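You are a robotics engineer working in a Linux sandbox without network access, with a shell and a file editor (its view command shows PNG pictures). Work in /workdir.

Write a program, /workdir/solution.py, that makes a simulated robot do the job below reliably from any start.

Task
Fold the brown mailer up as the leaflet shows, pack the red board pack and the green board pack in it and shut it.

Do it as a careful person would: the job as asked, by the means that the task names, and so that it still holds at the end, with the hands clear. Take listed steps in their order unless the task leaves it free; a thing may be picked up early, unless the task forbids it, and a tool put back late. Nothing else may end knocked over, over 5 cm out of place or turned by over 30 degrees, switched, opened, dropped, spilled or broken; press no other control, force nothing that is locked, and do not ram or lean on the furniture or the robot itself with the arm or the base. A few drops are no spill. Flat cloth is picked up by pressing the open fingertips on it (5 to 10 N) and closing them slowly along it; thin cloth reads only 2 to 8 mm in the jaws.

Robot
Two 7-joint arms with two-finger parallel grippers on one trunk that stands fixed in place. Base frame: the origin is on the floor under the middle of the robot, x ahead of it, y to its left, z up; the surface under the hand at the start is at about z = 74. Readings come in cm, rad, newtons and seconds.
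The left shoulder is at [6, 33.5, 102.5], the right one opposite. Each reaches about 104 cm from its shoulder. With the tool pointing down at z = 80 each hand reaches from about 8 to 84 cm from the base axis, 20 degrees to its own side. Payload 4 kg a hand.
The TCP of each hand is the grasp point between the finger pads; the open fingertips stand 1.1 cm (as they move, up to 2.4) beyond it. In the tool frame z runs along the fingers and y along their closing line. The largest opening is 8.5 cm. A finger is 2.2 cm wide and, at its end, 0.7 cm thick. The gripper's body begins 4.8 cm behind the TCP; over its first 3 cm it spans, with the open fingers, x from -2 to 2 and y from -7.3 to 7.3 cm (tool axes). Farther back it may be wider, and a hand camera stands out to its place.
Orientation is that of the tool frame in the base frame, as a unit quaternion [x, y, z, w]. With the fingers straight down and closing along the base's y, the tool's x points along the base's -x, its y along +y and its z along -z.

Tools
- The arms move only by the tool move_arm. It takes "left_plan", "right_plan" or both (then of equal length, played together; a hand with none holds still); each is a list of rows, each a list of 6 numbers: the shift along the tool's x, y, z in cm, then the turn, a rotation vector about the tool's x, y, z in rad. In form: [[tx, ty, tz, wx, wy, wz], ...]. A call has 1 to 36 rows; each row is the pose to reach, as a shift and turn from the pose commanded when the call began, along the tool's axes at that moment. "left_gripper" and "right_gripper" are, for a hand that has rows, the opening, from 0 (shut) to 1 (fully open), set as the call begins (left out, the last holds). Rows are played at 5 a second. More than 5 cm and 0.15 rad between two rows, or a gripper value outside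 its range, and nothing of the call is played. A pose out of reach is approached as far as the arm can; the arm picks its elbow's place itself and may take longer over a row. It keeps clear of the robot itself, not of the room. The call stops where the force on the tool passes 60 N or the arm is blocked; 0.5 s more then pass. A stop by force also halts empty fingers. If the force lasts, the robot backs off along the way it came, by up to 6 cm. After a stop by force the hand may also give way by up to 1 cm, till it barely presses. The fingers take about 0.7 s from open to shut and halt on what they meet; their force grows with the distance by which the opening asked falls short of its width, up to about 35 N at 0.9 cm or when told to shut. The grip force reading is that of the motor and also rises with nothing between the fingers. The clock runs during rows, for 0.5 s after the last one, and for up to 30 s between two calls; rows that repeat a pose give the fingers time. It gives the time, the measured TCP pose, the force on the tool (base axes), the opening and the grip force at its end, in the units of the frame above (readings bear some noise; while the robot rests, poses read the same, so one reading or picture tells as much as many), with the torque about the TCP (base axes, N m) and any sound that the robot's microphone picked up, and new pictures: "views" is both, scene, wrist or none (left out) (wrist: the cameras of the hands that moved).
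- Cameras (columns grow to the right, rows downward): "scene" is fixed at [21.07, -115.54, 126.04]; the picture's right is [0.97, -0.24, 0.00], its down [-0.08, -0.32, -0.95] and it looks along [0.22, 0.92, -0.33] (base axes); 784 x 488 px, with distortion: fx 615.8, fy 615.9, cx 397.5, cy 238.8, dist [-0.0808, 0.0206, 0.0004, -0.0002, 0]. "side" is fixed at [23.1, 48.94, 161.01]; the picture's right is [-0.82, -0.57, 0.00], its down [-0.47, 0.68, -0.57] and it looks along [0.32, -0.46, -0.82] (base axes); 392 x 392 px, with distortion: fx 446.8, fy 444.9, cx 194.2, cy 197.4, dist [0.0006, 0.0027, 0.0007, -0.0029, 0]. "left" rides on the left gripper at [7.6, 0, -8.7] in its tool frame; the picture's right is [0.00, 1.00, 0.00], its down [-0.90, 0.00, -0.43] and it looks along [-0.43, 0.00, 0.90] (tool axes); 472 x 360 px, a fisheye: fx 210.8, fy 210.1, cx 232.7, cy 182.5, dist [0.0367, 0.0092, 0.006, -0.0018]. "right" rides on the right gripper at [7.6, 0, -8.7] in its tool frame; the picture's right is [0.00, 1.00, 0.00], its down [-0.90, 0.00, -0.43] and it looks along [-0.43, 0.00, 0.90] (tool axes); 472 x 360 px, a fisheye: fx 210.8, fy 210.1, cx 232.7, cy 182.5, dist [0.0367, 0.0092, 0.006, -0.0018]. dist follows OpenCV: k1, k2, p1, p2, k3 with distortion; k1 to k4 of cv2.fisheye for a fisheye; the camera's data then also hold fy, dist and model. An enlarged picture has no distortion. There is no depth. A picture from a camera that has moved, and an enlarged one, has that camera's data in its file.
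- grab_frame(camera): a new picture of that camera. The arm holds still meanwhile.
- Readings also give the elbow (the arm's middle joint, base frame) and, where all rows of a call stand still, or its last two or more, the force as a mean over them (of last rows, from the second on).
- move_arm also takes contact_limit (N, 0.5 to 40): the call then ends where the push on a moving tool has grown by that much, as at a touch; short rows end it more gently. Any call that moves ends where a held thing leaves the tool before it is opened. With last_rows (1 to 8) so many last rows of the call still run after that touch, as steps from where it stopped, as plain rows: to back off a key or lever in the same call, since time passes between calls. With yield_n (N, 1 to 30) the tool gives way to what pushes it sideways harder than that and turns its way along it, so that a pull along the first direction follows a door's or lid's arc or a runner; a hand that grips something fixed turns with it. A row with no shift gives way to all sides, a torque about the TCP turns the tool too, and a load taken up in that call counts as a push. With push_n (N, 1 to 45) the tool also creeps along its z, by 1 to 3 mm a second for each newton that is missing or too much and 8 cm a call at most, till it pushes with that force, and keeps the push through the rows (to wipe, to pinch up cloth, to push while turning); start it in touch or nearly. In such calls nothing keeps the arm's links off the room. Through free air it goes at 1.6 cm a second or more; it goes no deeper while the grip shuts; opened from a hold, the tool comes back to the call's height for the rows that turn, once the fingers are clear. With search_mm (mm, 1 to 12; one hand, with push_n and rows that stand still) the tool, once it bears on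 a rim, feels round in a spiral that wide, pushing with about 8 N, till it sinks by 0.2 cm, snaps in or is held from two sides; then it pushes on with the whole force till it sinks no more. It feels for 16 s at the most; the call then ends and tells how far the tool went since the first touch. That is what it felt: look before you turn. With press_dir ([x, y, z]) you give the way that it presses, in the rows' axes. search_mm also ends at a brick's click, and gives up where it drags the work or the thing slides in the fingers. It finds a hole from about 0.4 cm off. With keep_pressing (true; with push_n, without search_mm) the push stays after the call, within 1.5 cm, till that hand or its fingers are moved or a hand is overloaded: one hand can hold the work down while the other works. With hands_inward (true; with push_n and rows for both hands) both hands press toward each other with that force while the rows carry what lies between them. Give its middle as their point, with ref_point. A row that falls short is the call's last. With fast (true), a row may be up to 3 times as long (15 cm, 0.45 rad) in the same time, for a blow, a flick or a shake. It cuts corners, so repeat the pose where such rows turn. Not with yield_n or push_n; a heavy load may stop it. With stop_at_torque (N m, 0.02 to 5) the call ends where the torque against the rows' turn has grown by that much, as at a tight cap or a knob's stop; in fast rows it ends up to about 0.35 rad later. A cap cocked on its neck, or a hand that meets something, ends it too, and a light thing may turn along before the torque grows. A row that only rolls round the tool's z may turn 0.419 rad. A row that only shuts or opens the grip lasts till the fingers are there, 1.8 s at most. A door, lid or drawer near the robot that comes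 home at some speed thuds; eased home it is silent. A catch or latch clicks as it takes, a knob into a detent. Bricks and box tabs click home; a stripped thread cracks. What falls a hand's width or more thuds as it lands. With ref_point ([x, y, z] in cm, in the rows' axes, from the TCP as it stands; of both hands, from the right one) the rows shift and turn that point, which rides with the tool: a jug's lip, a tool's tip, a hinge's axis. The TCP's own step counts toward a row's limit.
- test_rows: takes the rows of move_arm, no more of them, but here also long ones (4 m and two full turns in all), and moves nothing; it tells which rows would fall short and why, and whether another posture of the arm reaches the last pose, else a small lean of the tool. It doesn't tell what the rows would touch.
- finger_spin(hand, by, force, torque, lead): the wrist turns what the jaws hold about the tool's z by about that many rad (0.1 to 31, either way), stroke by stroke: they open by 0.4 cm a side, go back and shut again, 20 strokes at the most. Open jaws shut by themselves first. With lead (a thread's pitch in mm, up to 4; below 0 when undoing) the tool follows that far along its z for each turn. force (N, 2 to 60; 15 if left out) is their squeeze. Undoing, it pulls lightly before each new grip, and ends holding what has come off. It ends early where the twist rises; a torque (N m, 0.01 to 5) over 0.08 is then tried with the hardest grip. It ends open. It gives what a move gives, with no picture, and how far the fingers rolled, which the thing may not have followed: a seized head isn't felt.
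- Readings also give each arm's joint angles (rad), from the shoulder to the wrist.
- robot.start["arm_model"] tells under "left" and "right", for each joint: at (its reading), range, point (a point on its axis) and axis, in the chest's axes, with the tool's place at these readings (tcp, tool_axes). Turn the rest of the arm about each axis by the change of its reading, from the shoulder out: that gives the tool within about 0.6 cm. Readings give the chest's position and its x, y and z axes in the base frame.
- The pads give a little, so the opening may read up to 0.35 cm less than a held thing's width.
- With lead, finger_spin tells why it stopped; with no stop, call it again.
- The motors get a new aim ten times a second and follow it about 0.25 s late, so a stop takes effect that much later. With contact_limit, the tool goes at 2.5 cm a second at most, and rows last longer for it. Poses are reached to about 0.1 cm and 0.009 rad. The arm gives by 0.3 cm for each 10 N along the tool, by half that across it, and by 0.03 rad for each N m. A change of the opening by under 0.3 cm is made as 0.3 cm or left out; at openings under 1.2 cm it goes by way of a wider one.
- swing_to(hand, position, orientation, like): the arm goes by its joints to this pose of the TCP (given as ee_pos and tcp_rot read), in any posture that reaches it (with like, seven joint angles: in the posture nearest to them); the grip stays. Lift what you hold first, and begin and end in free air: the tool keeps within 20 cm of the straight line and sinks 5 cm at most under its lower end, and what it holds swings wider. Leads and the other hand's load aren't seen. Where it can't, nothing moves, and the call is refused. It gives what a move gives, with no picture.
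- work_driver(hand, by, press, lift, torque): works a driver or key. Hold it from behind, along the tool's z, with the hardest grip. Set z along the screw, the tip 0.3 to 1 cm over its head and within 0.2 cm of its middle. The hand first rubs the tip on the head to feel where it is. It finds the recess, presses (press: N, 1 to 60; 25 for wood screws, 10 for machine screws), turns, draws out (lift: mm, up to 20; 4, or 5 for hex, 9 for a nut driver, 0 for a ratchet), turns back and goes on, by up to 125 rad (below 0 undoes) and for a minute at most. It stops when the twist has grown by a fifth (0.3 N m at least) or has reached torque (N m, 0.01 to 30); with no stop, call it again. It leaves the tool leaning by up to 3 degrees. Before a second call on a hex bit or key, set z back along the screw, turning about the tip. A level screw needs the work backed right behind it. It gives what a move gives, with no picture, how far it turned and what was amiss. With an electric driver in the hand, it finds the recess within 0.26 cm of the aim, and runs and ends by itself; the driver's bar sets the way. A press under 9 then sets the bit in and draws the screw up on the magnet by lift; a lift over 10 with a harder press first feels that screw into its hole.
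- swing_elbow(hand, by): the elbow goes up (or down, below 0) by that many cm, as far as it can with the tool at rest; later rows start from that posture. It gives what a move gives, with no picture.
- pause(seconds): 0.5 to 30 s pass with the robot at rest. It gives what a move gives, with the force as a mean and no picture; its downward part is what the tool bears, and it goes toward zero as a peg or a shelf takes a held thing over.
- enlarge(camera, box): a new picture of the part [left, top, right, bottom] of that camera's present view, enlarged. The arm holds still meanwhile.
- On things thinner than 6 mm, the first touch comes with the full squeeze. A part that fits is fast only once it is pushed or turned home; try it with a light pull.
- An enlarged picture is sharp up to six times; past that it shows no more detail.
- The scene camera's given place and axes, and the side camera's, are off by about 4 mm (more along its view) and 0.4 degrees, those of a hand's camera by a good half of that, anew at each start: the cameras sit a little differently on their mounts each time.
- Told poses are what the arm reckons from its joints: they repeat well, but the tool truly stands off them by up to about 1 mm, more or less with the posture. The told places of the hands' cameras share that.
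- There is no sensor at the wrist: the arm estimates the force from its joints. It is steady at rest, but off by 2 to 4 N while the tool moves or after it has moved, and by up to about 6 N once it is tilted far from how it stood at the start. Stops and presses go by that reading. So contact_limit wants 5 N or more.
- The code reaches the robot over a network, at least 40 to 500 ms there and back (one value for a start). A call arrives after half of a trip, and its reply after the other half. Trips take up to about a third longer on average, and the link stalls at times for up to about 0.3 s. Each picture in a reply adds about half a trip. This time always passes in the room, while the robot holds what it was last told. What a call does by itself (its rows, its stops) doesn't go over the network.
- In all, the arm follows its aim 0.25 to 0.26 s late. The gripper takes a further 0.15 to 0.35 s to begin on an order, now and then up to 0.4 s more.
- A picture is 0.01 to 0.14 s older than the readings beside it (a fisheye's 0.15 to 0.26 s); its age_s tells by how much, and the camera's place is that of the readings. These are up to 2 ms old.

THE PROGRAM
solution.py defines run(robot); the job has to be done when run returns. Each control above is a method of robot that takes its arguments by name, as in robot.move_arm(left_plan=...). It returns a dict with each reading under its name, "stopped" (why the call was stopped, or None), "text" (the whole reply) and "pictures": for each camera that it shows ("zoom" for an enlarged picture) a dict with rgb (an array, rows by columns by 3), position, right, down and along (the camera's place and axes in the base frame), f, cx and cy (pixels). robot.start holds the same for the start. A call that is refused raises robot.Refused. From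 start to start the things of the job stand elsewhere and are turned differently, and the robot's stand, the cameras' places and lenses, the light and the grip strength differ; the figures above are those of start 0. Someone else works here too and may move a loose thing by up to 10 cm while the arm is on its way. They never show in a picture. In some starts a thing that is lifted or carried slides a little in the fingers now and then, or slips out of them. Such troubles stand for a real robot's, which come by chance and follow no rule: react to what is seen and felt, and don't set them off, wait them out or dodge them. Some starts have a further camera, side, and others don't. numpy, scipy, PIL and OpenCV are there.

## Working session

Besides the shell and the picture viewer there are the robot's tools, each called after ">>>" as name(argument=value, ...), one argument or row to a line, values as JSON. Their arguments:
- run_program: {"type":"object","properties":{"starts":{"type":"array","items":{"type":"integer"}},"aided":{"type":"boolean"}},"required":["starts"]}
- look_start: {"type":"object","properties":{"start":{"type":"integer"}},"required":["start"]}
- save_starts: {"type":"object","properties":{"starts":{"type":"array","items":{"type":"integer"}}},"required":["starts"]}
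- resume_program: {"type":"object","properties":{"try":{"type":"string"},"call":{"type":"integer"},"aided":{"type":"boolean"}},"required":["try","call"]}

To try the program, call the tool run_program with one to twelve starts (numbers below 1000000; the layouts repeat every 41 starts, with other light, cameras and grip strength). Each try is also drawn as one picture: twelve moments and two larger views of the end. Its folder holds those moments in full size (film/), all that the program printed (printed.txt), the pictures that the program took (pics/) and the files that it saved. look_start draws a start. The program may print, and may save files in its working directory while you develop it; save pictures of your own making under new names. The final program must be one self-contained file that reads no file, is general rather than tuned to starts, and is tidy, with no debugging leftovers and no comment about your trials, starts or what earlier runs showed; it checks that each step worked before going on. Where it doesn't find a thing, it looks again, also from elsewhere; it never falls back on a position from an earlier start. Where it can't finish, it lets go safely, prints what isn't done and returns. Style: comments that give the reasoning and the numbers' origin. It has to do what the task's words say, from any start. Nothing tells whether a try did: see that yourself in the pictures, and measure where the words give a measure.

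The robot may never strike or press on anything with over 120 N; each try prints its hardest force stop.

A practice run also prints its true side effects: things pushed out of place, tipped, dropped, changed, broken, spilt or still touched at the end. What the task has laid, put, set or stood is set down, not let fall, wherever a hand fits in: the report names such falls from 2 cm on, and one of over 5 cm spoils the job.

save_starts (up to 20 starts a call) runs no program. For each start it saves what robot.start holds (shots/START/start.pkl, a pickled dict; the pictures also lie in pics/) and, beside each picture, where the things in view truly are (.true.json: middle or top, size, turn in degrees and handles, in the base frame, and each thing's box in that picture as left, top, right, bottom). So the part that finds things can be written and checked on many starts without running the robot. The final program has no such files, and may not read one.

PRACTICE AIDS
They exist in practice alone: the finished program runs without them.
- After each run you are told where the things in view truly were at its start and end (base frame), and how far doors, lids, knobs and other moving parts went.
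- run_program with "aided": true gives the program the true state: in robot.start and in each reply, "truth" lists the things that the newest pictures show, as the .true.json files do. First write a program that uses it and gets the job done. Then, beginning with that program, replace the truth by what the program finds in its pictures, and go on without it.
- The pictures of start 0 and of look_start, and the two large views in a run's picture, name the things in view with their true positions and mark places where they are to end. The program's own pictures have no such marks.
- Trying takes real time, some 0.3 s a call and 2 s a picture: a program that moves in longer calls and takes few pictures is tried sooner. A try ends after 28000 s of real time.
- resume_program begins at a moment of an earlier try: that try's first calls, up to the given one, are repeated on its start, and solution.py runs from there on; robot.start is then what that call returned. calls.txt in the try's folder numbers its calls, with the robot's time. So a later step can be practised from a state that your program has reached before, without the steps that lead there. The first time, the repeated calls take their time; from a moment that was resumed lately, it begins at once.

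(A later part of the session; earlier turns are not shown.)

View /workdir/pics/ends64.png

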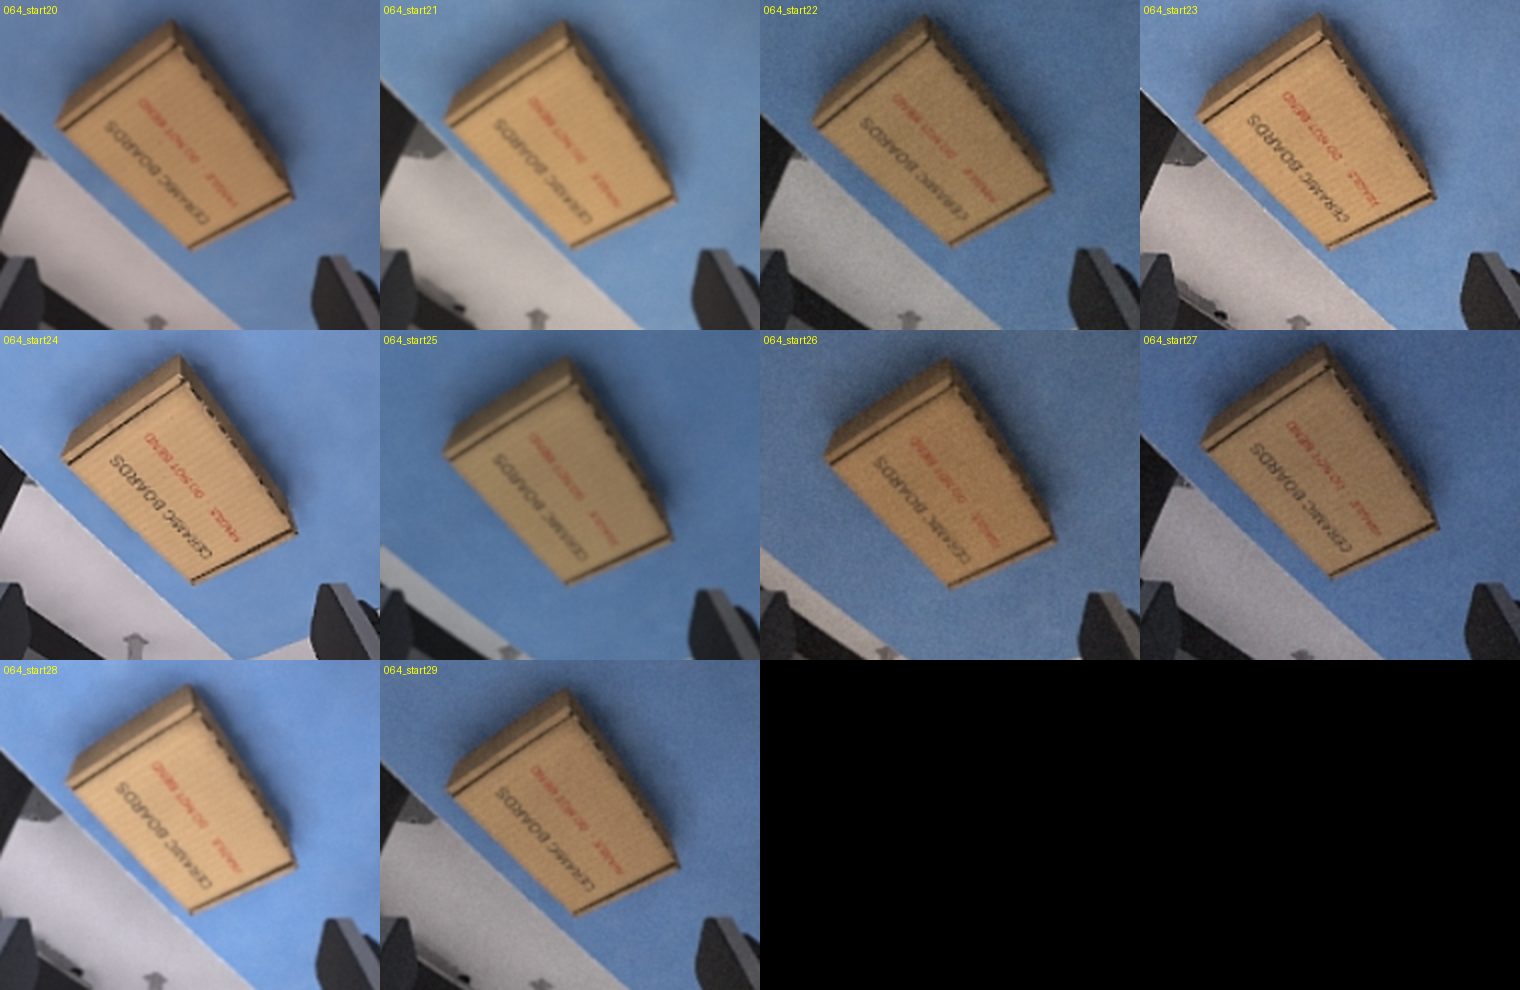

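>>> run_program(
  starts=[30,31,32,33,34,35,36,37,38,39,40],
)

```text
start 30: the program ran to its end; ended at 746 s after 346 calls; force stops 0; side effects: none; picture: runs/068_start30/film.png
truly, at the start (base frame, cm): brown mailer middle [55.6, 7.6, 74.1], turned -56.0 degrees; red board pack middle [61.2, 33.9, 75.0], turned 62.0 degrees; brown mailer inside top [56.0, 7.8, 74.2], turned -56.0 degrees; green board pack middle [65.1, -19.1, 75.0], turned -125.0 degrees; brown mailer right front ear middle [55.3, -5.9, 74.1], turned to -0.0 degrees (shut 90.0, open 0.0); brown mailer right inner wall middle [64.8, -6.0, 74.1], turned to 0.0 degrees (shut 90.0, open 0.0); brown mailer right wall top middle [63.3, -3.9, 74.1], turned to 0.0 degrees (shut 90.0, open 0.0); brown mailer right outer wall middle [61.9, -1.7, 74.1], turned to -0.0 degrees (shut 90.0, open 0.0); brown mailer left inner wall middle [46.5, 21.1, 74.1], turned to 0.0 degrees (shut 90.0, open 0.0); brown mailer front wall middle [49.1, 3.2, 74.1], turned to 0.0 degrees (shut 90.0, open 0.0); brown mailer left wall top middle [47.9, 19.0, 74.1], turned to 0.0 degrees (shut 90.0, open 0.0); brown mailer left outer wall middle [49.4, 16.9, 74.1], turned to -0.0 degrees (shut 90.0, open 0.0); brown mailer left back ear middle [56.0, 21.1, 74.1], turned to 0.0 degrees (shut 90.0, open 0.0); brown mailer left front ear middle [43.0, 12.4, 74.1], turned to -0.0 degrees (shut 90.0, open 0.0); brown mailer left lid wing middle [63.5, 24.6, 74.1], turned to 0.0 degrees (shut 90.0, open 0.0); brown mailer right back ear middle [68.3, 2.8, 74.1], turned to 0.0 degrees (shut 90.0, open 0.0)
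truly, at the end (base frame, cm): brown mailer middle [50.6, 0.9, 74.1], turned 91.0 degrees; red board pack middle [51.0, 4.1, 75.2], turned 92.0 degrees; brown mailer inside top [50.2, 0.9, 74.2], turned 91.0 degrees; green board pack middle [51.1, -2.5, 75.2], turned -89.0 degrees; brown mailer right wall top middle [50.5, 9.5, 78.8], turned to 90.6 degrees (shut 90.0, open 0.0); brown mailer left wall top middle [50.8, -7.7, 78.8], turned to 88.1 degrees (shut 90.0, open 0.0); brown mailer right outer wall middle [50.4, 9.8, 76.5], turned to 89.5 degrees (shut 90.0, open 0.0); brown mailer right lid wing middle [50.6, 9.0, 76.9], turned to 87.4 degrees (shut 90.0, open 0.0); brown mailer right inner wall middle [50.5, 9.3, 76.5], turned to 89.7 degrees (shut 90.0, open 0.0); brown mailer left outer wall middle [50.8, -7.9, 76.5], turned to 89.4 degrees (shut 90.0, open 0.0); brown mailer left lid wing middle [51.0, -7.1, 76.9], turned to 88.1 degrees (shut 90.0, open 0.0); brown mailer left inner wall middle [50.8, -7.4, 76.5], turned to 91.5 degrees (shut 90.0, open 0.0); brown mailer left back ear middle [47.7, -7.8, 76.2], turned to 89.5 degrees (shut 90.0, open 0.0); brown mailer left front ear middle [54.0, -7.6, 76.3], turned to 89.5 degrees (shut 90.0, open 0.0); brown mailer lid middle [50.6, 0.9, 78.6], turned to 91.1 degrees (shut 90.0, open 0.0); brown mailer back wall middle [45.1, 0.8, 76.4], turned to 91.1 degrees (shut 90.0, open 0.0)
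truly, parts that move: brown mailer right front ear turns from 90 (shut) to 0 (open) degrees: -0 at the start, -27.7 to 156.8 on the way, 89.5 at the end; brown mailer right inner wall turns from 90 (shut) to 0 (open) degrees: 0 at the start, -23.8 to 105.5 on the way, 89.7 at the end; brown mailer right wall top turns from 90 (shut) to 0 (open) degrees: 0 at the start, 0 to 128.1 on the way, 90.6 at the end; brown mailer right outer wall turns from 90 (shut) to 0 (open) degrees: -0 at the start, -0.1 to 90.5 on the way, 89.5 at the end; brown mailer left inner wall turns from 90 (shut) to 0 (open) degrees: 0 at the start, -6.3 to 105 on the way, 91.5 at the end; brown mailer front wall turns from 90 (shut) to 0 (open) degrees: 0 at the start, 0 to 149.5 on the way, 89.4 at the end; brown mailer left wall top turns from 90 (shut) to 0 (open) degrees: 0 at the start, 0 to 109 on the way, 88.1 at the end; brown mailer left outer wall turns from 90 (shut) to 0 (open) degrees: -0 at the start, -0.2 to 90.5 on the way, 89.4 at the end
The mailer is folded, holds both packs and is shut.

start 31: the program ran to its end; ended at 818 s after 390 calls; force stops 0; side effects: none; picture: runs/068_start31/film.png
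truly, at the start (base frame, cm): brown mailer middle [46.8, -7.5, 74.1], turned -115.0 degrees; red board pack middle [63.0, 16.5, 75.0], turned 74.0 degrees; brown mailer inside top [47.2, -7.7, 74.2], turned -115.0 degrees; green board pack middle [44.8, -30.5, 75.0], turned 38.0 degrees; brown mailer right lid wing middle [57.4, -23.0, 74.1], turned to 0.0 degrees (shut 90.0, open 0.0); brown mailer left inner wall middle [53.6, 7.3, 74.1], turned to 0.0 degrees (shut 90.0, open 0.0); brown mailer left wall top middle [52.5, 5.0, 74.1], turned to 0.0 degrees (shut 90.0, open 0.0); brown mailer right back ear middle [49.3, -20.8, 74.1], turned to 0.0 degrees (shut 90.0, open 0.0); brown mailer left front ear middle [44.3, 5.7, 74.1], turned to -0.0 degrees (shut 90.0, open 0.0); brown mailer left outer wall middle [51.4, 2.7, 74.1], turned to -0.0 degrees (shut 90.0, open 0.0); brown mailer right inner wall middle [40.0, -22.4, 74.1], turned to 0.0 degrees (shut 90.0, open 0.0); brown mailer left back ear middle [58.5, -0.7, 74.1], turned to 0.0 degrees (shut 90.0, open 0.0); brown mailer right wall top middle [41.1, -20.1, 74.1], turned to 0.0 degrees (shut 90.0, open 0.0); brown mailer tuck flap middle [68.0, -17.2, 74.1], turned to -0.0 degrees (shut 90.0, open 0.0); brown mailer lid middle [61.2, -14.1, 74.1], turned to -0.0 degrees (shut 90.0, open 0.0); brown mailer right outer wall middle [42.1, -17.7, 74.1], turned to 0.0 degrees (shut 90.0, open 0.0)
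truly, at the end (base frame, cm): brown mailer middle [50.9, -1.0, 74.1], turned 88.0 degrees; red board pack middle [51.3, 2.5, 75.2], turned 87.0 degrees; brown mailer inside top [50.5, -1.0, 74.2], turned 88.0 degrees; green board pack middle [51.2, -4.3, 75.2], turned 88.0 degrees; brown mailer left wall top middle [50.6, -9.6, 78.8], turned to 89.8 degrees (shut 90.0, open 0.0); brown mailer right wall top middle [51.1, 7.6, 78.8], turned to 89.5 degrees (shut 90.0, open 0.0); brown mailer left outer wall middle [50.6, -9.8, 76.5], turned to 89.4 degrees (shut 90.0, open 0.0); brown mailer left lid wing middle [50.8, -9.0, 76.9], turned to 88.5 degrees (shut 90.0, open 0.0); brown mailer left inner wall middle [50.6, -9.3, 76.5], turned to 89.4 degrees (shut 90.0, open 0.0); brown mailer left front ear middle [53.8, -9.7, 76.3], turned to 89.5 degrees (shut 90.0, open 0.0); brown mailer left back ear middle [47.5, -9.5, 76.2], turned to 89.5 degrees (shut 90.0, open 0.0); brown mailer right outer wall middle [51.1, 7.9, 76.5], turned to 89.5 degrees (shut 90.0, open 0.0); brown mailer right lid wing middle [51.3, 7.1, 76.9], turned to 87.6 degrees (shut 90.0, open 0.0); brown mailer right inner wall middle [51.1, 7.4, 76.5], turned to 90.6 degrees (shut 90.0, open 0.0); brown mailer right back ear middle [48.0, 7.7, 76.2], turned to 89.5 degrees (shut 90.0, open 0.0); brown mailer right front ear middle [54.3, 7.5, 76.3], turned to 89.5 degrees (shut 90.0, open 0.0)
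truly, parts that move: brown mailer right lid wing turns from 90 (shut) to 0 (open) degrees: 0 at the start, 0 to 146.4 on the way, 87.6 at the end; brown mailer left inner wall turns from 90 (shut) to 0 (open) degrees: 0 at the start, -21.2 to 105.2 on the way, 89.4 at the end; brown mailer left wall top turns from 90 (shut) to 0 (open) degrees: 0 at the start, 0 to 128 on the way, 89.8 at the end; brown mailer right back ear turns from 90 (shut) to 0 (open) degrees: 0 at the start, -22.7 to 153.5 on the way, 89.5 at the end; brown mailer left front ear turns from 90 (shut) to 0 (open) degrees: -0 at the start, -27.7 to 155.9 on the way, 89.5 at the end; brown mailer left outer wall turns from 90 (shut) to 0 (open) degrees: -0 at the start, -0.2 to 90.5 on the way, 89.4 at the end; brown mailer right inner wall turns from 90 (shut) to 0 (open) degrees: 0 at the start, -17.3 to 106.2 on the way, 90.6 at the end; brown mailer left back ear turns from 90 (shut) to 0 (open) degrees: 0 at the start, -22.7 to 154.8 on the way, 89.5 at the end
The mailer is folded, holds both packs and is shut.

start 32: the program ran to its end; ended at 730 s after 369 calls; force stops 0; side effects: none; picture: runs/068_start32/film.png
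truly, at the start (base frame, cm): brown mailer middle [58.6, 8.7, 74.1], turned -120.0 degrees; red board pack middle [54.1, 29.7, 75.0], turned -101.0 degrees; brown mailer inside top [58.9, 8.5, 74.2], turned -120.0 degrees; green board pack middle [72.0, -18.3, 75.0], turned 122.0 degrees; brown mailer right inner wall middle [50.5, -5.5, 74.1], turned to 0.0 degrees (shut 90.0, open 0.0); brown mailer right wall top middle [51.8, -3.3, 74.1], turned to 0.0 degrees (shut 90.0, open 0.0); brown mailer right back ear middle [59.9, -4.7, 74.1], turned to 0.0 degrees (shut 90.0, open 0.0); brown mailer right outer wall middle [53.1, -1.0, 74.1], turned to 0.0 degrees (shut 90.0, open 0.0); brown mailer right lid wing middle [67.7, -7.7, 74.1], turned to 0.0 degrees (shut 90.0, open 0.0); brown mailer left front ear middle [57.2, 22.1, 74.1], turned to -0.0 degrees (shut 90.0, open 0.0); brown mailer front wall middle [51.7, 12.6, 74.1], turned to 0.0 degrees (shut 90.0, open 0.0); brown mailer right front ear middle [46.4, 3.0, 74.1], turned to -0.0 degrees (shut 90.0, open 0.0); brown mailer left outer wall middle [64.1, 18.5, 74.1], turned to -0.0 degrees (shut 90.0, open 0.0); brown mailer left wall top middle [65.4, 20.7, 74.1], turned to 0.0 degrees (shut 90.0, open 0.0); brown mailer left inner wall middle [66.6, 22.9, 74.1], turned to 0.0 degrees (shut 90.0, open 0.0); brown mailer back wall middle [65.5, 4.8, 74.1], turned to -0.0 degrees (shut 90.0, open 0.0)
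truly, at the end (base frame, cm): brown mailer middle [54.4, -1.2, 74.1], turned 88.0 degrees; red board pack middle [54.9, 2.5, 75.2], turned -92.0 degrees; brown mailer inside top [54.0, -1.1, 74.2], turned 88.0 degrees; green board pack middle [54.7, -4.6, 75.2], turned 89.0 degrees; brown mailer left wall top middle [54.1, -9.8, 78.8], turned to 89.3 degrees (shut 90.0, open 0.0); brown mailer right wall top middle [54.6, 7.5, 78.8], turned to 91.1 degrees (shut 90.0, open 0.0); brown mailer left outer wall middle [54.1, -10.0, 76.5], turned to 89.4 degrees (shut 90.0, open 0.0); brown mailer left back ear middle [51.0, -9.7, 76.2], turned to 89.5 degrees (shut 90.0, open 0.0); brown mailer left lid wing middle [54.3, -9.2, 76.9], turned to 89.9 degrees (shut 90.0, open 0.0); brown mailer left inner wall middle [54.1, -9.5, 76.5], turned to 89.8 degrees (shut 90.0, open 0.0); brown mailer left front ear middle [57.3, -9.9, 76.3], turned to 89.5 degrees (shut 90.0, open 0.0); brown mailer right back ear middle [51.5, 7.5, 76.2], turned to 89.5 degrees (shut 90.0, open 0.0); brown mailer right outer wall middle [54.6, 7.7, 76.5], turned to 89.5 degrees (shut 90.0, open 0.0); brown mailer right lid wing middle [54.8, 6.9, 76.9], turned to 87.4 degrees (shut 90.0, open 0.0); brown mailer right inner wall middle [54.6, 7.2, 76.5], turned to 89.2 degrees (shut 90.0, open 0.0); brown mailer right front ear middle [57.8, 7.4, 76.3], turned to 89.5 degrees (shut 90.0, open 0.0)
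truly, parts that move: brown mailer right inner wall turns from 90 (shut) to 0 (open) degrees: 0 at the start, -25.9 to 105.9 on the way, 89.2 at the end; brown mailer right wall top turns from 90 (shut) to 0 (open) degrees: 0 at the start, 0 to 135.3 on the way, 91.1 at the end; brown mailer right back ear turns from 90 (shut) to 0 (open) degrees: 0 at the start, -23.3 to 155.8 on the way, 89.5 at the end; brown mailer right outer wall turns from 90 (shut) to 0 (open) degrees: 0 at the start, -0.2 to 90.5 on the way, 89.5 at the end; brown mailer right lid wing turns from 90 (shut) to 0 (open) degrees: 0 at the start, -1.1 to 148.6 on the way, 87.4 at the end; brown mailer left front ear turns from 90 (shut) to 0 (open) degrees: -0 at the start, -27.7 to 155.7 on the way, 89.5 at the end; brown mailer front wall turns from 90 (shut) to 0 (open) degrees: 0 at the start, 0 to 149.3 on the way, 89.5 at the end; brown mailer right front ear turns from 90 (shut) to 0 (open) degrees: -0 at the start, -27.7 to 155.2 on the way, 89.5 at the end
The mailer is folded, holds both packs and is shut.

start 33: the program ran to its end; ended at 701 s after 350 calls; force stops 0; side effects: none; picture: runs/068_start33/film.png
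truly, at the start (base frame, cm): brown mailer middle [51.3, -3.1, 74.1], turned -121.0 degrees; red board pack middle [64.5, 26.8, 75.0], turned 20.0 degrees; brown mailer inside top [51.6, -3.3, 74.2], turned -121.0 degrees; green board pack middle [69.5, -21.9, 75.2], turned -149.0 degrees; brown mailer right back ear middle [52.2, -16.5, 74.1], turned to 0.0 degrees (shut 90.0, open 0.0); brown mailer right outer wall middle [45.5, -12.6, 74.1], turned to 0.0 degrees (shut 90.0, open 0.0); brown mailer right wall top middle [44.1, -14.8, 74.1], turned to 0.0 degrees (shut 90.0, open 0.0); brown mailer right inner wall middle [42.8, -17.0, 74.1], turned to 0.0 degrees (shut 90.0, open 0.0); brown mailer right lid wing middle [60.0, -19.7, 74.1], turned to 0.0 degrees (shut 90.0, open 0.0); brown mailer back wall middle [58.1, -7.2, 74.1], turned to -0.0 degrees (shut 90.0, open 0.0); brown mailer lid middle [64.8, -11.2, 74.1], turned to -0.0 degrees (shut 90.0, open 0.0); brown mailer right front ear middle [38.9, -8.4, 74.1], turned to 0.0 degrees (shut 90.0, open 0.0); brown mailer left front ear middle [50.3, 10.4, 74.1], turned to -0.0 degrees (shut 90.0, open 0.0); brown mailer left inner wall middle [59.7, 10.9, 74.1], turned to -0.0 degrees (shut 90.0, open 0.0); brown mailer front wall middle [44.5, 1.0, 74.1], turned to -0.0 degrees (shut 90.0, open 0.0); brown mailer tuck flap middle [71.2, -15.2, 74.1], turned to -0.1 degrees (shut 90.0, open 0.0)
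truly, at the end (base frame, cm): brown mailer middle [50.7, -1.2, 74.1], turned 88.0 degrees; red board pack middle [51.2, 2.4, 75.2], turned 88.0 degrees; brown mailer inside top [50.3, -1.1, 74.2], turned 88.0 degrees; green board pack middle [50.9, -4.6, 75.2], turned -92.0 degrees; brown mailer left wall top middle [50.4, -9.8, 78.8], turned to 92.5 degrees (shut 90.0, open 0.0); brown mailer left outer wall middle [50.4, -10.0, 76.5], turned to 89.4 degrees (shut 90.0, open 0.0); brown mailer right wall top middle [51.0, 7.5, 78.8], turned to 90.8 degrees (shut 90.0, open 0.0); brown mailer left lid wing middle [50.6, -9.2, 76.9], turned to 88.6 degrees (shut 90.0, open 0.0); brown mailer left inner wall middle [50.4, -9.5, 76.5], turned to 86.6 degrees (shut 90.0, open 0.0); brown mailer left front ear middle [53.6, -9.9, 76.3], turned to 89.5 degrees (shut 90.0, open 0.0); brown mailer left back ear middle [47.3, -9.7, 76.2], turned to 89.5 degrees (shut 90.0, open 0.0); brown mailer right outer wall middle [51.0, 7.7, 76.5], turned to 89.5 degrees (shut 90.0, open 0.0); brown mailer right lid wing middle [51.1, 6.9, 76.9], turned to 87.3 degrees (shut 90.0, open 0.0); brown mailer right inner wall middle [51.0, 7.2, 76.5], turned to 89.5 degrees (shut 90.0, open 0.0); brown mailer right back ear middle [47.8, 7.6, 76.2], turned to 89.5 degrees (shut 90.0, open 0.0); brown mailer right front ear middle [54.2, 7.3, 76.3], turned to 89.5 degrees (shut 90.0, open 0.0)
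truly, parts that move: brown mailer right back ear turns from 90 (shut) to 0 (open) degrees: 0 at the start, -23.2 to 152.6 on the way, 89.5 at the end; brown mailer right outer wall turns from 90 (shut) to 0 (open) degrees: 0 at the start, 0 to 90.5 on the way, 89.5 at the end; brown mailer right wall top turns from 90 (shut) to 0 (open) degrees: 0 at the start, 0 to 128.8 on the way, 90.8 at the end; brown mailer right inner wall turns from 90 (shut) to 0 (open) degrees: 0 at the start, -25.3 to 104.2 on the way, 89.5 at the end; brown mailer right lid wing turns from 90 (shut) to 0 (open) degrees: 0 at the start, 0 to 154.2 on the way, 87.3 at the end; brown mailer back wall turns from 90 (shut) to 0 (open) degrees: -0 at the start, -0.5 to 150.4 on the way, 90.3 at the end; brown mailer lid turns from 90 (shut) to 0 (open) degrees: -0 at the start, -14.6 to 91.1 on the way, 91.1 at the end; brown mailer right front ear turns from 90 (shut) to 0 (open) degrees: 0 at the start, -27.5 to 158.8 on the way, 89.5 at the end
The mailer is folded, holds both packs and is shut.

start 34: the program ran to its end; ended at 773 s after 396 calls; force stops 0; side effects: none; picture: runs/068_start34/film.png
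truly, at the start (base frame, cm): brown mailer middle [54.7, -12.1, 74.1], turned 10.0 degrees; red board pack middle [54.6, 20.0, 75.0], turned 123.0 degrees; brown mailer inside top [54.6, -11.7, 74.2], turned 10.0 degrees; green board pack middle [57.8, -29.0, 75.0], turned 156.0 degrees; brown mailer left front ear middle [45.2, -21.7, 74.1], turned to -0.0 degrees (shut 90.0, open 0.0); brown mailer front wall middle [56.0, -19.9, 74.1], turned to 0.0 degrees (shut 90.0, open 0.0); brown mailer left outer wall middle [43.7, -14.0, 74.1], turned to -0.0 degrees (shut 90.0, open 0.0); brown mailer left wall top middle [41.1, -14.5, 74.1], turned to 0.0 degrees (shut 90.0, open 0.0); brown mailer left inner wall middle [38.6, -14.9, 74.1], turned to 0.0 degrees (shut 90.0, open 0.0); brown mailer left back ear middle [42.5, -6.3, 74.1], turned to 0.0 degrees (shut 90.0, open 0.0); brown mailer right front ear middle [66.9, -18.0, 74.1], turned to -0.0 degrees (shut 90.0, open 0.0); brown mailer tuck flap middle [50.8, 10.8, 74.1], turned to -0.0 degrees (shut 90.0, open 0.0); brown mailer back wall middle [53.3, -4.3, 74.1], turned to -0.0 degrees (shut 90.0, open 0.0); brown mailer left lid wing middle [42.4, 2.0, 74.1], turned to 0.0 degrees (shut 90.0, open 0.0); brown mailer right outer wall middle [65.7, -10.2, 74.1], turned to -0.0 degrees (shut 90.0, open 0.0); brown mailer lid middle [52.0, 3.4, 74.1], turned to -0.0 degrees (shut 90.0, open 0.0)
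truly, at the end (base frame, cm): brown mailer middle [50.6, 0.8, 74.1], turned 91.0 degrees; red board pack middle [51.0, 4.5, 75.2], turned 91.0 degrees; brown mailer inside top [50.2, 0.8, 74.2], turned 91.0 degrees; green board pack middle [51.0, -2.6, 75.2], turned 92.0 degrees; brown mailer right wall top middle [50.4, 9.4, 78.8], turned to 90.2 degrees (shut 90.0, open 0.0); brown mailer left wall top middle [50.8, -7.8, 78.8], turned to 90.3 degrees (shut 90.0, open 0.0); brown mailer right outer wall middle [50.4, 9.6, 76.5], turned to 89.5 degrees (shut 90.0, open 0.0); brown mailer right lid wing middle [50.6, 8.9, 76.9], turned to 87.5 degrees (shut 90.0, open 0.0); brown mailer right inner wall middle [50.4, 9.2, 76.5], turned to 90.1 degrees (shut 90.0, open 0.0); brown mailer right front ear middle [53.6, 9.5, 76.3], turned to 89.5 degrees (shut 90.0, open 0.0); brown mailer right back ear middle [47.3, 9.3, 76.2], turned to 89.5 degrees (shut 90.0, open 0.0); brown mailer left outer wall middle [50.9, -8.1, 76.5], turned to 89.4 degrees (shut 90.0, open 0.0); brown mailer left lid wing middle [51.0, -7.2, 76.9], turned to 88.6 degrees (shut 90.0, open 0.0); brown mailer left inner wall middle [50.8, -7.6, 76.5], turned to 88.9 degrees (shut 90.0, open 0.0); brown mailer left back ear middle [47.7, -7.9, 76.2], turned to 89.5 degrees (shut 90.0, open 0.0); brown mailer left front ear middle [54.0, -7.7, 76.3], turned to 89.5 degrees (shut 90.0, open 0.0)
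truly, parts that move: brown mailer left front ear turns from 90 (shut) to 0 (open) degrees: -0 at the start, -27.4 to 154.9 on the way, 89.5 at the end; brown mailer front wall turns from 90 (shut) to 0 (open) degrees: 0 at the start, 0 to 148.7 on the way, 89.4 at the end; brown mailer left outer wall turns from 90 (shut) to 0 (open) degrees: -0 at the start, -0.2 to 90.5 on the way, 89.4 at the end; brown mailer left wall top turns from 90 (shut) to 0 (open) degrees: 0 at the start, 0 to 129.5 on the way, 90.3 at the end; brown mailer left inner wall turns from 90 (shut) to 0 (open) degrees: 0 at the start, -22.2 to 106.6 on the way, 88.9 at the end; brown mailer left back ear turns from 90 (shut) to 0 (open) degrees: 0 at the start, -21 to 152 on the way, 89.5 at the end; brown mailer right front ear turns from 90 (shut) to 0 (open) degrees: -0 at the start, -27.4 to 157 on the way, 89.5 at the end; brown mailer tuck flap turns from 90 (shut) to 0 (open) degrees: -0 at the start, -7.1 to 107.7 on the way, 88.3 at the end
The mailer is folded, holds both packs and is shut.

start 35: the program ran to its end; ended at 710 s after 326 calls; force stops 0; side effects: none; picture: runs/068_start35/film.png
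truly, at the start (base frame, cm): brown mailer middle [51.9, 0.5, 74.1], turned -120.0 degrees; red board pack middle [70.1, 26.3, 75.0], turned -147.0 degrees; brown mailer inside top [52.2, 0.3, 74.2], turned -120.0 degrees; green board pack middle [49.6, -25.7, 75.0], turned -45.0 degrees; brown mailer left inner wall middle [60.0, 14.7, 74.1], turned to 0.0 degrees (shut 90.0, open 0.0); brown mailer left front ear middle [50.6, 13.9, 74.1], turned to -0.0 degrees (shut 90.0, open 0.0); brown mailer left wall top middle [58.7, 12.5, 74.1], turned to 0.0 degrees (shut 90.0, open 0.0); brown mailer left outer wall middle [57.4, 10.2, 74.1], turned to -0.0 degrees (shut 90.0, open 0.0); brown mailer right inner wall middle [43.8, -13.7, 74.1], turned to 0.0 degrees (shut 90.0, open 0.0); brown mailer right wall top middle [45.0, -11.5, 74.1], turned to 0.0 degrees (shut 90.0, open 0.0); brown mailer left back ear middle [64.1, 6.2, 74.1], turned to 0.0 degrees (shut 90.0, open 0.0); brown mailer right outer wall middle [46.3, -9.2, 74.1], turned to -0.0 degrees (shut 90.0, open 0.0); brown mailer right back ear middle [53.2, -12.9, 74.1], turned to 0.0 degrees (shut 90.0, open 0.0); brown mailer right front ear middle [39.6, -5.2, 74.1], turned to -0.0 degrees (shut 90.0, open 0.0); brown mailer front wall middle [45.0, 4.4, 74.1], turned to 0.0 degrees (shut 90.0, open 0.0); brown mailer right lid wing middle [61.0, -15.9, 74.1], turned to 0.0 degrees (shut 90.0, open 0.0)
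truly, at the end (base frame, cm): brown mailer middle [50.6, -0.8, 74.1], turned 90.0 degrees; red board pack middle [51.1, 3.0, 75.2], turned 90.0 degrees; brown mailer inside top [50.2, -0.8, 74.2], turned 90.0 degrees; green board pack middle [50.9, -4.1, 75.2], turned -91.0 degrees; brown mailer left wall top middle [50.5, -9.4, 78.8], turned to 91.2 degrees (shut 90.0, open 0.0); brown mailer right wall top middle [50.6, 7.8, 78.8], turned to 90.8 degrees (shut 90.0, open 0.0); brown mailer left outer wall middle [50.5, -9.7, 76.5], turned to 89.4 degrees (shut 90.0, open 0.0); brown mailer left lid wing middle [50.7, -8.9, 76.9], turned to 88.4 degrees (shut 90.0, open 0.0); brown mailer left inner wall middle [50.5, -9.2, 76.5], turned to 88.2 degrees (shut 90.0, open 0.0); brown mailer left back ear middle [47.4, -9.4, 76.2], turned to 89.5 degrees (shut 90.0, open 0.0); brown mailer left front ear middle [53.7, -9.4, 76.3], turned to 89.5 degrees (shut 90.0, open 0.0); brown mailer right outer wall middle [50.6, 8.0, 76.5], turned to 89.5 degrees (shut 90.0, open 0.0); brown mailer right lid wing middle [50.8, 7.3, 76.9], turned to 87.6 degrees (shut 90.0, open 0.0); brown mailer right inner wall middle [50.6, 7.6, 76.5], turned to 89.3 degrees (shut 90.0, open 0.0); brown mailer right back ear middle [47.5, 7.8, 76.2], turned to 89.5 degrees (shut 90.0, open 0.0); brown mailer right front ear middle [53.8, 7.8, 76.3], turned to 89.5 degrees (shut 90.0, open 0.0)
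truly, parts that move: brown mailer left inner wall turns from 90 (shut) to 0 (open) degrees: 0 at the start, -26.2 to 106.2 on the way, 88.2 at the end; brown mailer left front ear turns from 90 (shut) to 0 (open) degrees: -0 at the start, -27.5 to 156.2 on the way, 89.5 at the end; brown mailer left wall top turns from 90 (shut) to 0 (open) degrees: 0 at the start, 0 to 131.4 on the way, 91.2 at the end; brown mailer left outer wall turns from 90 (shut) to 0 (open) degrees: -0 at the start, -0.1 to 90.5 on the way, 89.4 at the end; brown mailer right inner wall turns from 90 (shut) to 0 (open) degrees: 0 at the start, -22.6 to 90.5 on the way, 89.3 at the end; brown mailer right wall top turns from 90 (shut) to 0 (open) degrees: 0 at the start, 0 to 125.9 on the way, 90.8 at the end; brown mailer left back ear turns from 90 (shut) to 0 (open) degrees: 0 at the start, -22.8 to 154.1 on the way, 89.5 at the end; brown mailer right outer wall turns from 90 (shut) to 0 (open) degrees: -0 at the start, -0 to 90.5 on the way, 89.5 at the end
The mailer is folded, holds both packs and is shut.

start 36: the program ran to its end; ended at 856 s after 371 calls; force stops 0; side effects: none; picture: runs/068_start36/film.png
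truly, at the start (base frame, cm): brown mailer middle [54.1, 1.7, 74.1], turned -147.0 degrees; red board pack middle [61.6, 21.4, 75.0], turned 24.0 degrees; brown mailer inside top [54.3, 1.3, 74.2], turned -147.0 degrees; green board pack middle [52.1, -28.5, 75.0], turned 95.0 degrees; brown mailer right lid wing middle [54.7, -17.1, 74.1], turned to 0.0 degrees (shut 90.0, open 0.0); brown mailer right back ear middle [49.1, -10.9, 74.1], turned to 0.0 degrees (shut 90.0, open 0.0); brown mailer left front ear middle [59.1, 14.2, 74.1], turned to -0.0 degrees (shut 90.0, open 0.0); brown mailer lid middle [62.7, -11.6, 74.1], turned to -0.0 degrees (shut 90.0, open 0.0); brown mailer front wall middle [49.8, 8.3, 74.1], turned to 0.0 degrees (shut 90.0, open 0.0); brown mailer back wall middle [58.4, -5.0, 74.1], turned to -0.0 degrees (shut 90.0, open 0.0); brown mailer right outer wall middle [44.7, -4.4, 74.1], turned to -0.0 degrees (shut 90.0, open 0.0); brown mailer right wall top middle [42.6, -5.8, 74.1], turned to 0.0 degrees (shut 90.0, open 0.0); brown mailer right inner wall middle [40.4, -7.2, 74.1], turned to 0.0 degrees (shut 90.0, open 0.0); brown mailer tuck flap middle [66.8, -17.9, 74.1], turned to -0.0 degrees (shut 90.0, open 0.0); brown mailer left outer wall middle [63.5, 7.8, 74.1], turned to -0.0 degrees (shut 90.0, open 0.0); brown mailer left wall top middle [65.7, 9.2, 74.1], turned to 0.0 degrees (shut 90.0, open 0.0)
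truly, at the end (base frame, cm): brown mailer middle [50.8, -1.0, 74.1], turned 88.0 degrees; red board pack middle [51.2, 2.6, 75.2], turned 89.0 degrees; brown mailer inside top [50.4, -1.0, 74.2], turned 88.0 degrees; green board pack middle [51.0, -4.3, 75.2], turned 88.0 degrees; brown mailer left wall top middle [50.5, -9.6, 78.8], turned to 90.9 degrees (shut 90.0, open 0.0); brown mailer right wall top middle [51.0, 7.6, 78.8], turned to 91.3 degrees (shut 90.0, open 0.0); brown mailer left outer wall middle [50.5, -9.9, 76.5], turned to 89.4 degrees (shut 90.0, open 0.0); brown mailer left lid wing middle [50.7, -9.0, 76.9], turned to 90.8 degrees (shut 90.0, open 0.0); brown mailer left inner wall middle [50.5, -9.4, 76.5], turned to 88.9 degrees (shut 90.0, open 0.0); brown mailer left front ear middle [53.7, -9.7, 76.3], turned to 89.5 degrees (shut 90.0, open 0.0); brown mailer left back ear middle [47.4, -9.5, 76.2], turned to 89.5 degrees (shut 90.0, open 0.0); brown mailer right outer wall middle [51.0, 7.8, 76.5], turned to 89.5 degrees (shut 90.0, open 0.0); brown mailer right lid wing middle [51.2, 7.1, 76.9], turned to 87.3 degrees (shut 90.0, open 0.0); brown mailer right inner wall middle [51.0, 7.4, 76.5], turned to 89.1 degrees (shut 90.0, open 0.0); brown mailer right back ear middle [47.9, 7.7, 76.2], turned to 89.5 degrees (shut 90.0, open 0.0); brown mailer right front ear middle [54.2, 7.5, 76.3], turned to 89.5 degrees (shut 90.0, open 0.0)
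truly, parts that move: brown mailer right lid wing turns from 90 (shut) to 0 (open) degrees: 0 at the start, -0.1 to 152.3 on the way, 87.3 at the end; brown mailer right back ear turns from 90 (shut) to 0 (open) degrees: 0 at the start, -18.7 to 154.7 on the way, 89.5 at the end; brown mailer left front ear turns from 90 (shut) to 0 (open) degrees: -0 at the start, -27.7 to 155.8 on the way, 89.5 at the end; brown mailer lid turns from 90 (shut) to 0 (open) degrees: -0 at the start, -15.1 to 91.1 on the way, 91.1 at the end; brown mailer front wall turns from 90 (shut) to 0 (open) degrees: 0 at the start, 0 to 149.5 on the way, 89.4 at the end; brown mailer back wall turns from 90 (shut) to 0 (open) degrees: -0 at the start, -0.3 to 148.7 on the way, 90.4 at the end; brown mailer right outer wall turns from 90 (shut) to 0 (open) degrees: -0 at the start, -0.2 to 90.5 on the way, 89.5 at the end; brown mailer right wall top turns from 90 (shut) to 0 (open) degrees: 0 at the start, 0 to 132.6 on the way, 91.3 at the end
The mailer is folded, holds both packs and is shut.

start 37: the program ran to its end; ended at 768 s after 366 calls; force stops 0; side effects: none; picture: runs/068_start37/film.png
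truly, at the start (base frame, cm): brown mailer middle [62.4, 0.7, 74.1], turned -164.0 degrees; red board pack middle [72.3, 29.8, 75.0], turned 118.0 degrees; brown mailer inside top [62.5, 0.3, 74.2], turned -164.0 degrees; green board pack middle [65.5, -29.8, 75.0], turned -161.0 degrees; brown mailer right lid wing middle [57.4, -17.4, 74.1], turned to 0.0 degrees (shut 90.0, open 0.0); brown mailer right back ear middle [53.9, -9.8, 74.1], turned to 0.0 degrees (shut 90.0, open 0.0); brown mailer right inner wall middle [46.7, -3.8, 74.1], turned to 0.0 degrees (shut 90.0, open 0.0); brown mailer right wall top middle [49.1, -3.1, 74.1], turned to 0.0 degrees (shut 90.0, open 0.0); brown mailer right outer wall middle [51.6, -2.4, 74.1], turned to -0.0 degrees (shut 90.0, open 0.0); brown mailer lid middle [66.7, -14.5, 74.1], turned to -0.0 degrees (shut 90.0, open 0.0); brown mailer front wall middle [60.2, 8.3, 74.1], turned to 0.0 degrees (shut 90.0, open 0.0); brown mailer back wall middle [64.6, -7.0, 74.1], turned to -0.0 degrees (shut 90.0, open 0.0); brown mailer tuck flap middle [68.7, -21.8, 74.1], turned to -0.0 degrees (shut 90.0, open 0.0); brown mailer left front ear middle [70.9, 11.2, 74.1], turned to -0.0 degrees (shut 90.0, open 0.0); brown mailer right front ear middle [49.7, 5.2, 74.1], turned to -0.0 degrees (shut 90.0, open 0.0); brown mailer left lid wing middle [76.1, -12.1, 74.1], turned to 0.0 degrees (shut 90.0, open 0.0)
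truly, at the end (base frame, cm): brown mailer middle [51.0, -0.9, 74.1], turned 90.0 degrees; red board pack middle [51.4, 2.5, 75.2], turned -91.0 degrees; brown mailer inside top [50.6, -0.9, 74.2], turned 90.0 degrees; green board pack middle [51.5, -4.2, 75.2], turned -91.0 degrees; brown mailer left wall top middle [50.9, -9.5, 78.8], turned to 88.6 degrees (shut 90.0, open 0.0); brown mailer right wall top middle [51.0, 7.7, 78.8], turned to 89.7 degrees (shut 90.0, open 0.0); brown mailer left outer wall middle [50.9, -9.8, 76.5], turned to 89.4 degrees (shut 90.0, open 0.0); brown mailer left lid wing middle [51.1, -9.0, 76.9], turned to 88.6 degrees (shut 90.0, open 0.0); brown mailer left inner wall middle [50.9, -9.3, 76.5], turned to 90.5 degrees (shut 90.0, open 0.0); brown mailer left back ear middle [47.8, -9.5, 76.2], turned to 89.5 degrees (shut 90.0, open 0.0); brown mailer left front ear middle [54.1, -9.5, 76.3], turned to 89.5 degrees (shut 90.0, open 0.0); brown mailer right outer wall middle [51.0, 7.9, 76.5], turned to 89.4 degrees (shut 90.0, open 0.0); brown mailer right lid wing middle [51.2, 7.1, 76.9], turned to 88.3 degrees (shut 90.0, open 0.0); brown mailer right inner wall middle [51.0, 7.4, 76.5], turned to 89.8 degrees (shut 90.0, open 0.0); brown mailer right back ear middle [47.9, 7.7, 76.2], turned to 89.5 degrees (shut 90.0, open 0.0); brown mailer right front ear middle [54.2, 7.7, 76.3], turned to 89.5 degrees (shut 90.0, open 0.0)
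truly, parts that move: brown mailer right lid wing turns from 90 (shut) to 0 (open) degrees: 0 at the start, 0 to 148.8 on the way, 88.3 at the end; brown mailer right back ear turns from 90 (shut) to 0 (open) degrees: 0 at the start, -20.4 to 152.5 on the way, 89.5 at the end; brown mailer right inner wall turns from 90 (shut) to 0 (open) degrees: 0 at the start, -8 to 99.5 on the way, 89.8 at the end; brown mailer right wall top turns from 90 (shut) to 0 (open) degrees: 0 at the start, 0 to 113.6 on the way, 89.7 at the end; brown mailer right outer wall turns from 90 (shut) to 0 (open) degrees: -0 at the start, -0.2 to 90.5 on the way, 89.4 at the end; brown mailer lid turns from 90 (shut) to 0 (open) degrees: -0 at the start, -15.4 to 91.2 on the way, 91.2 at the end; brown mailer front wall turns from 90 (shut) to 0 (open) degrees: 0 at the start, 0 to 149.6 on the way, 89.5 at the end; brown mailer back wall turns from 90 (shut) to 0 (open) degrees: -0 at the start, -0.5 to 149.4 on the way, 90.6 at the end
The mailer is folded, holds both packs and is shut.

start 38: the program ran to its end; ended at 762 s after 325 calls; force stops 0; side effects: none; picture: runs/068_start38/film.png
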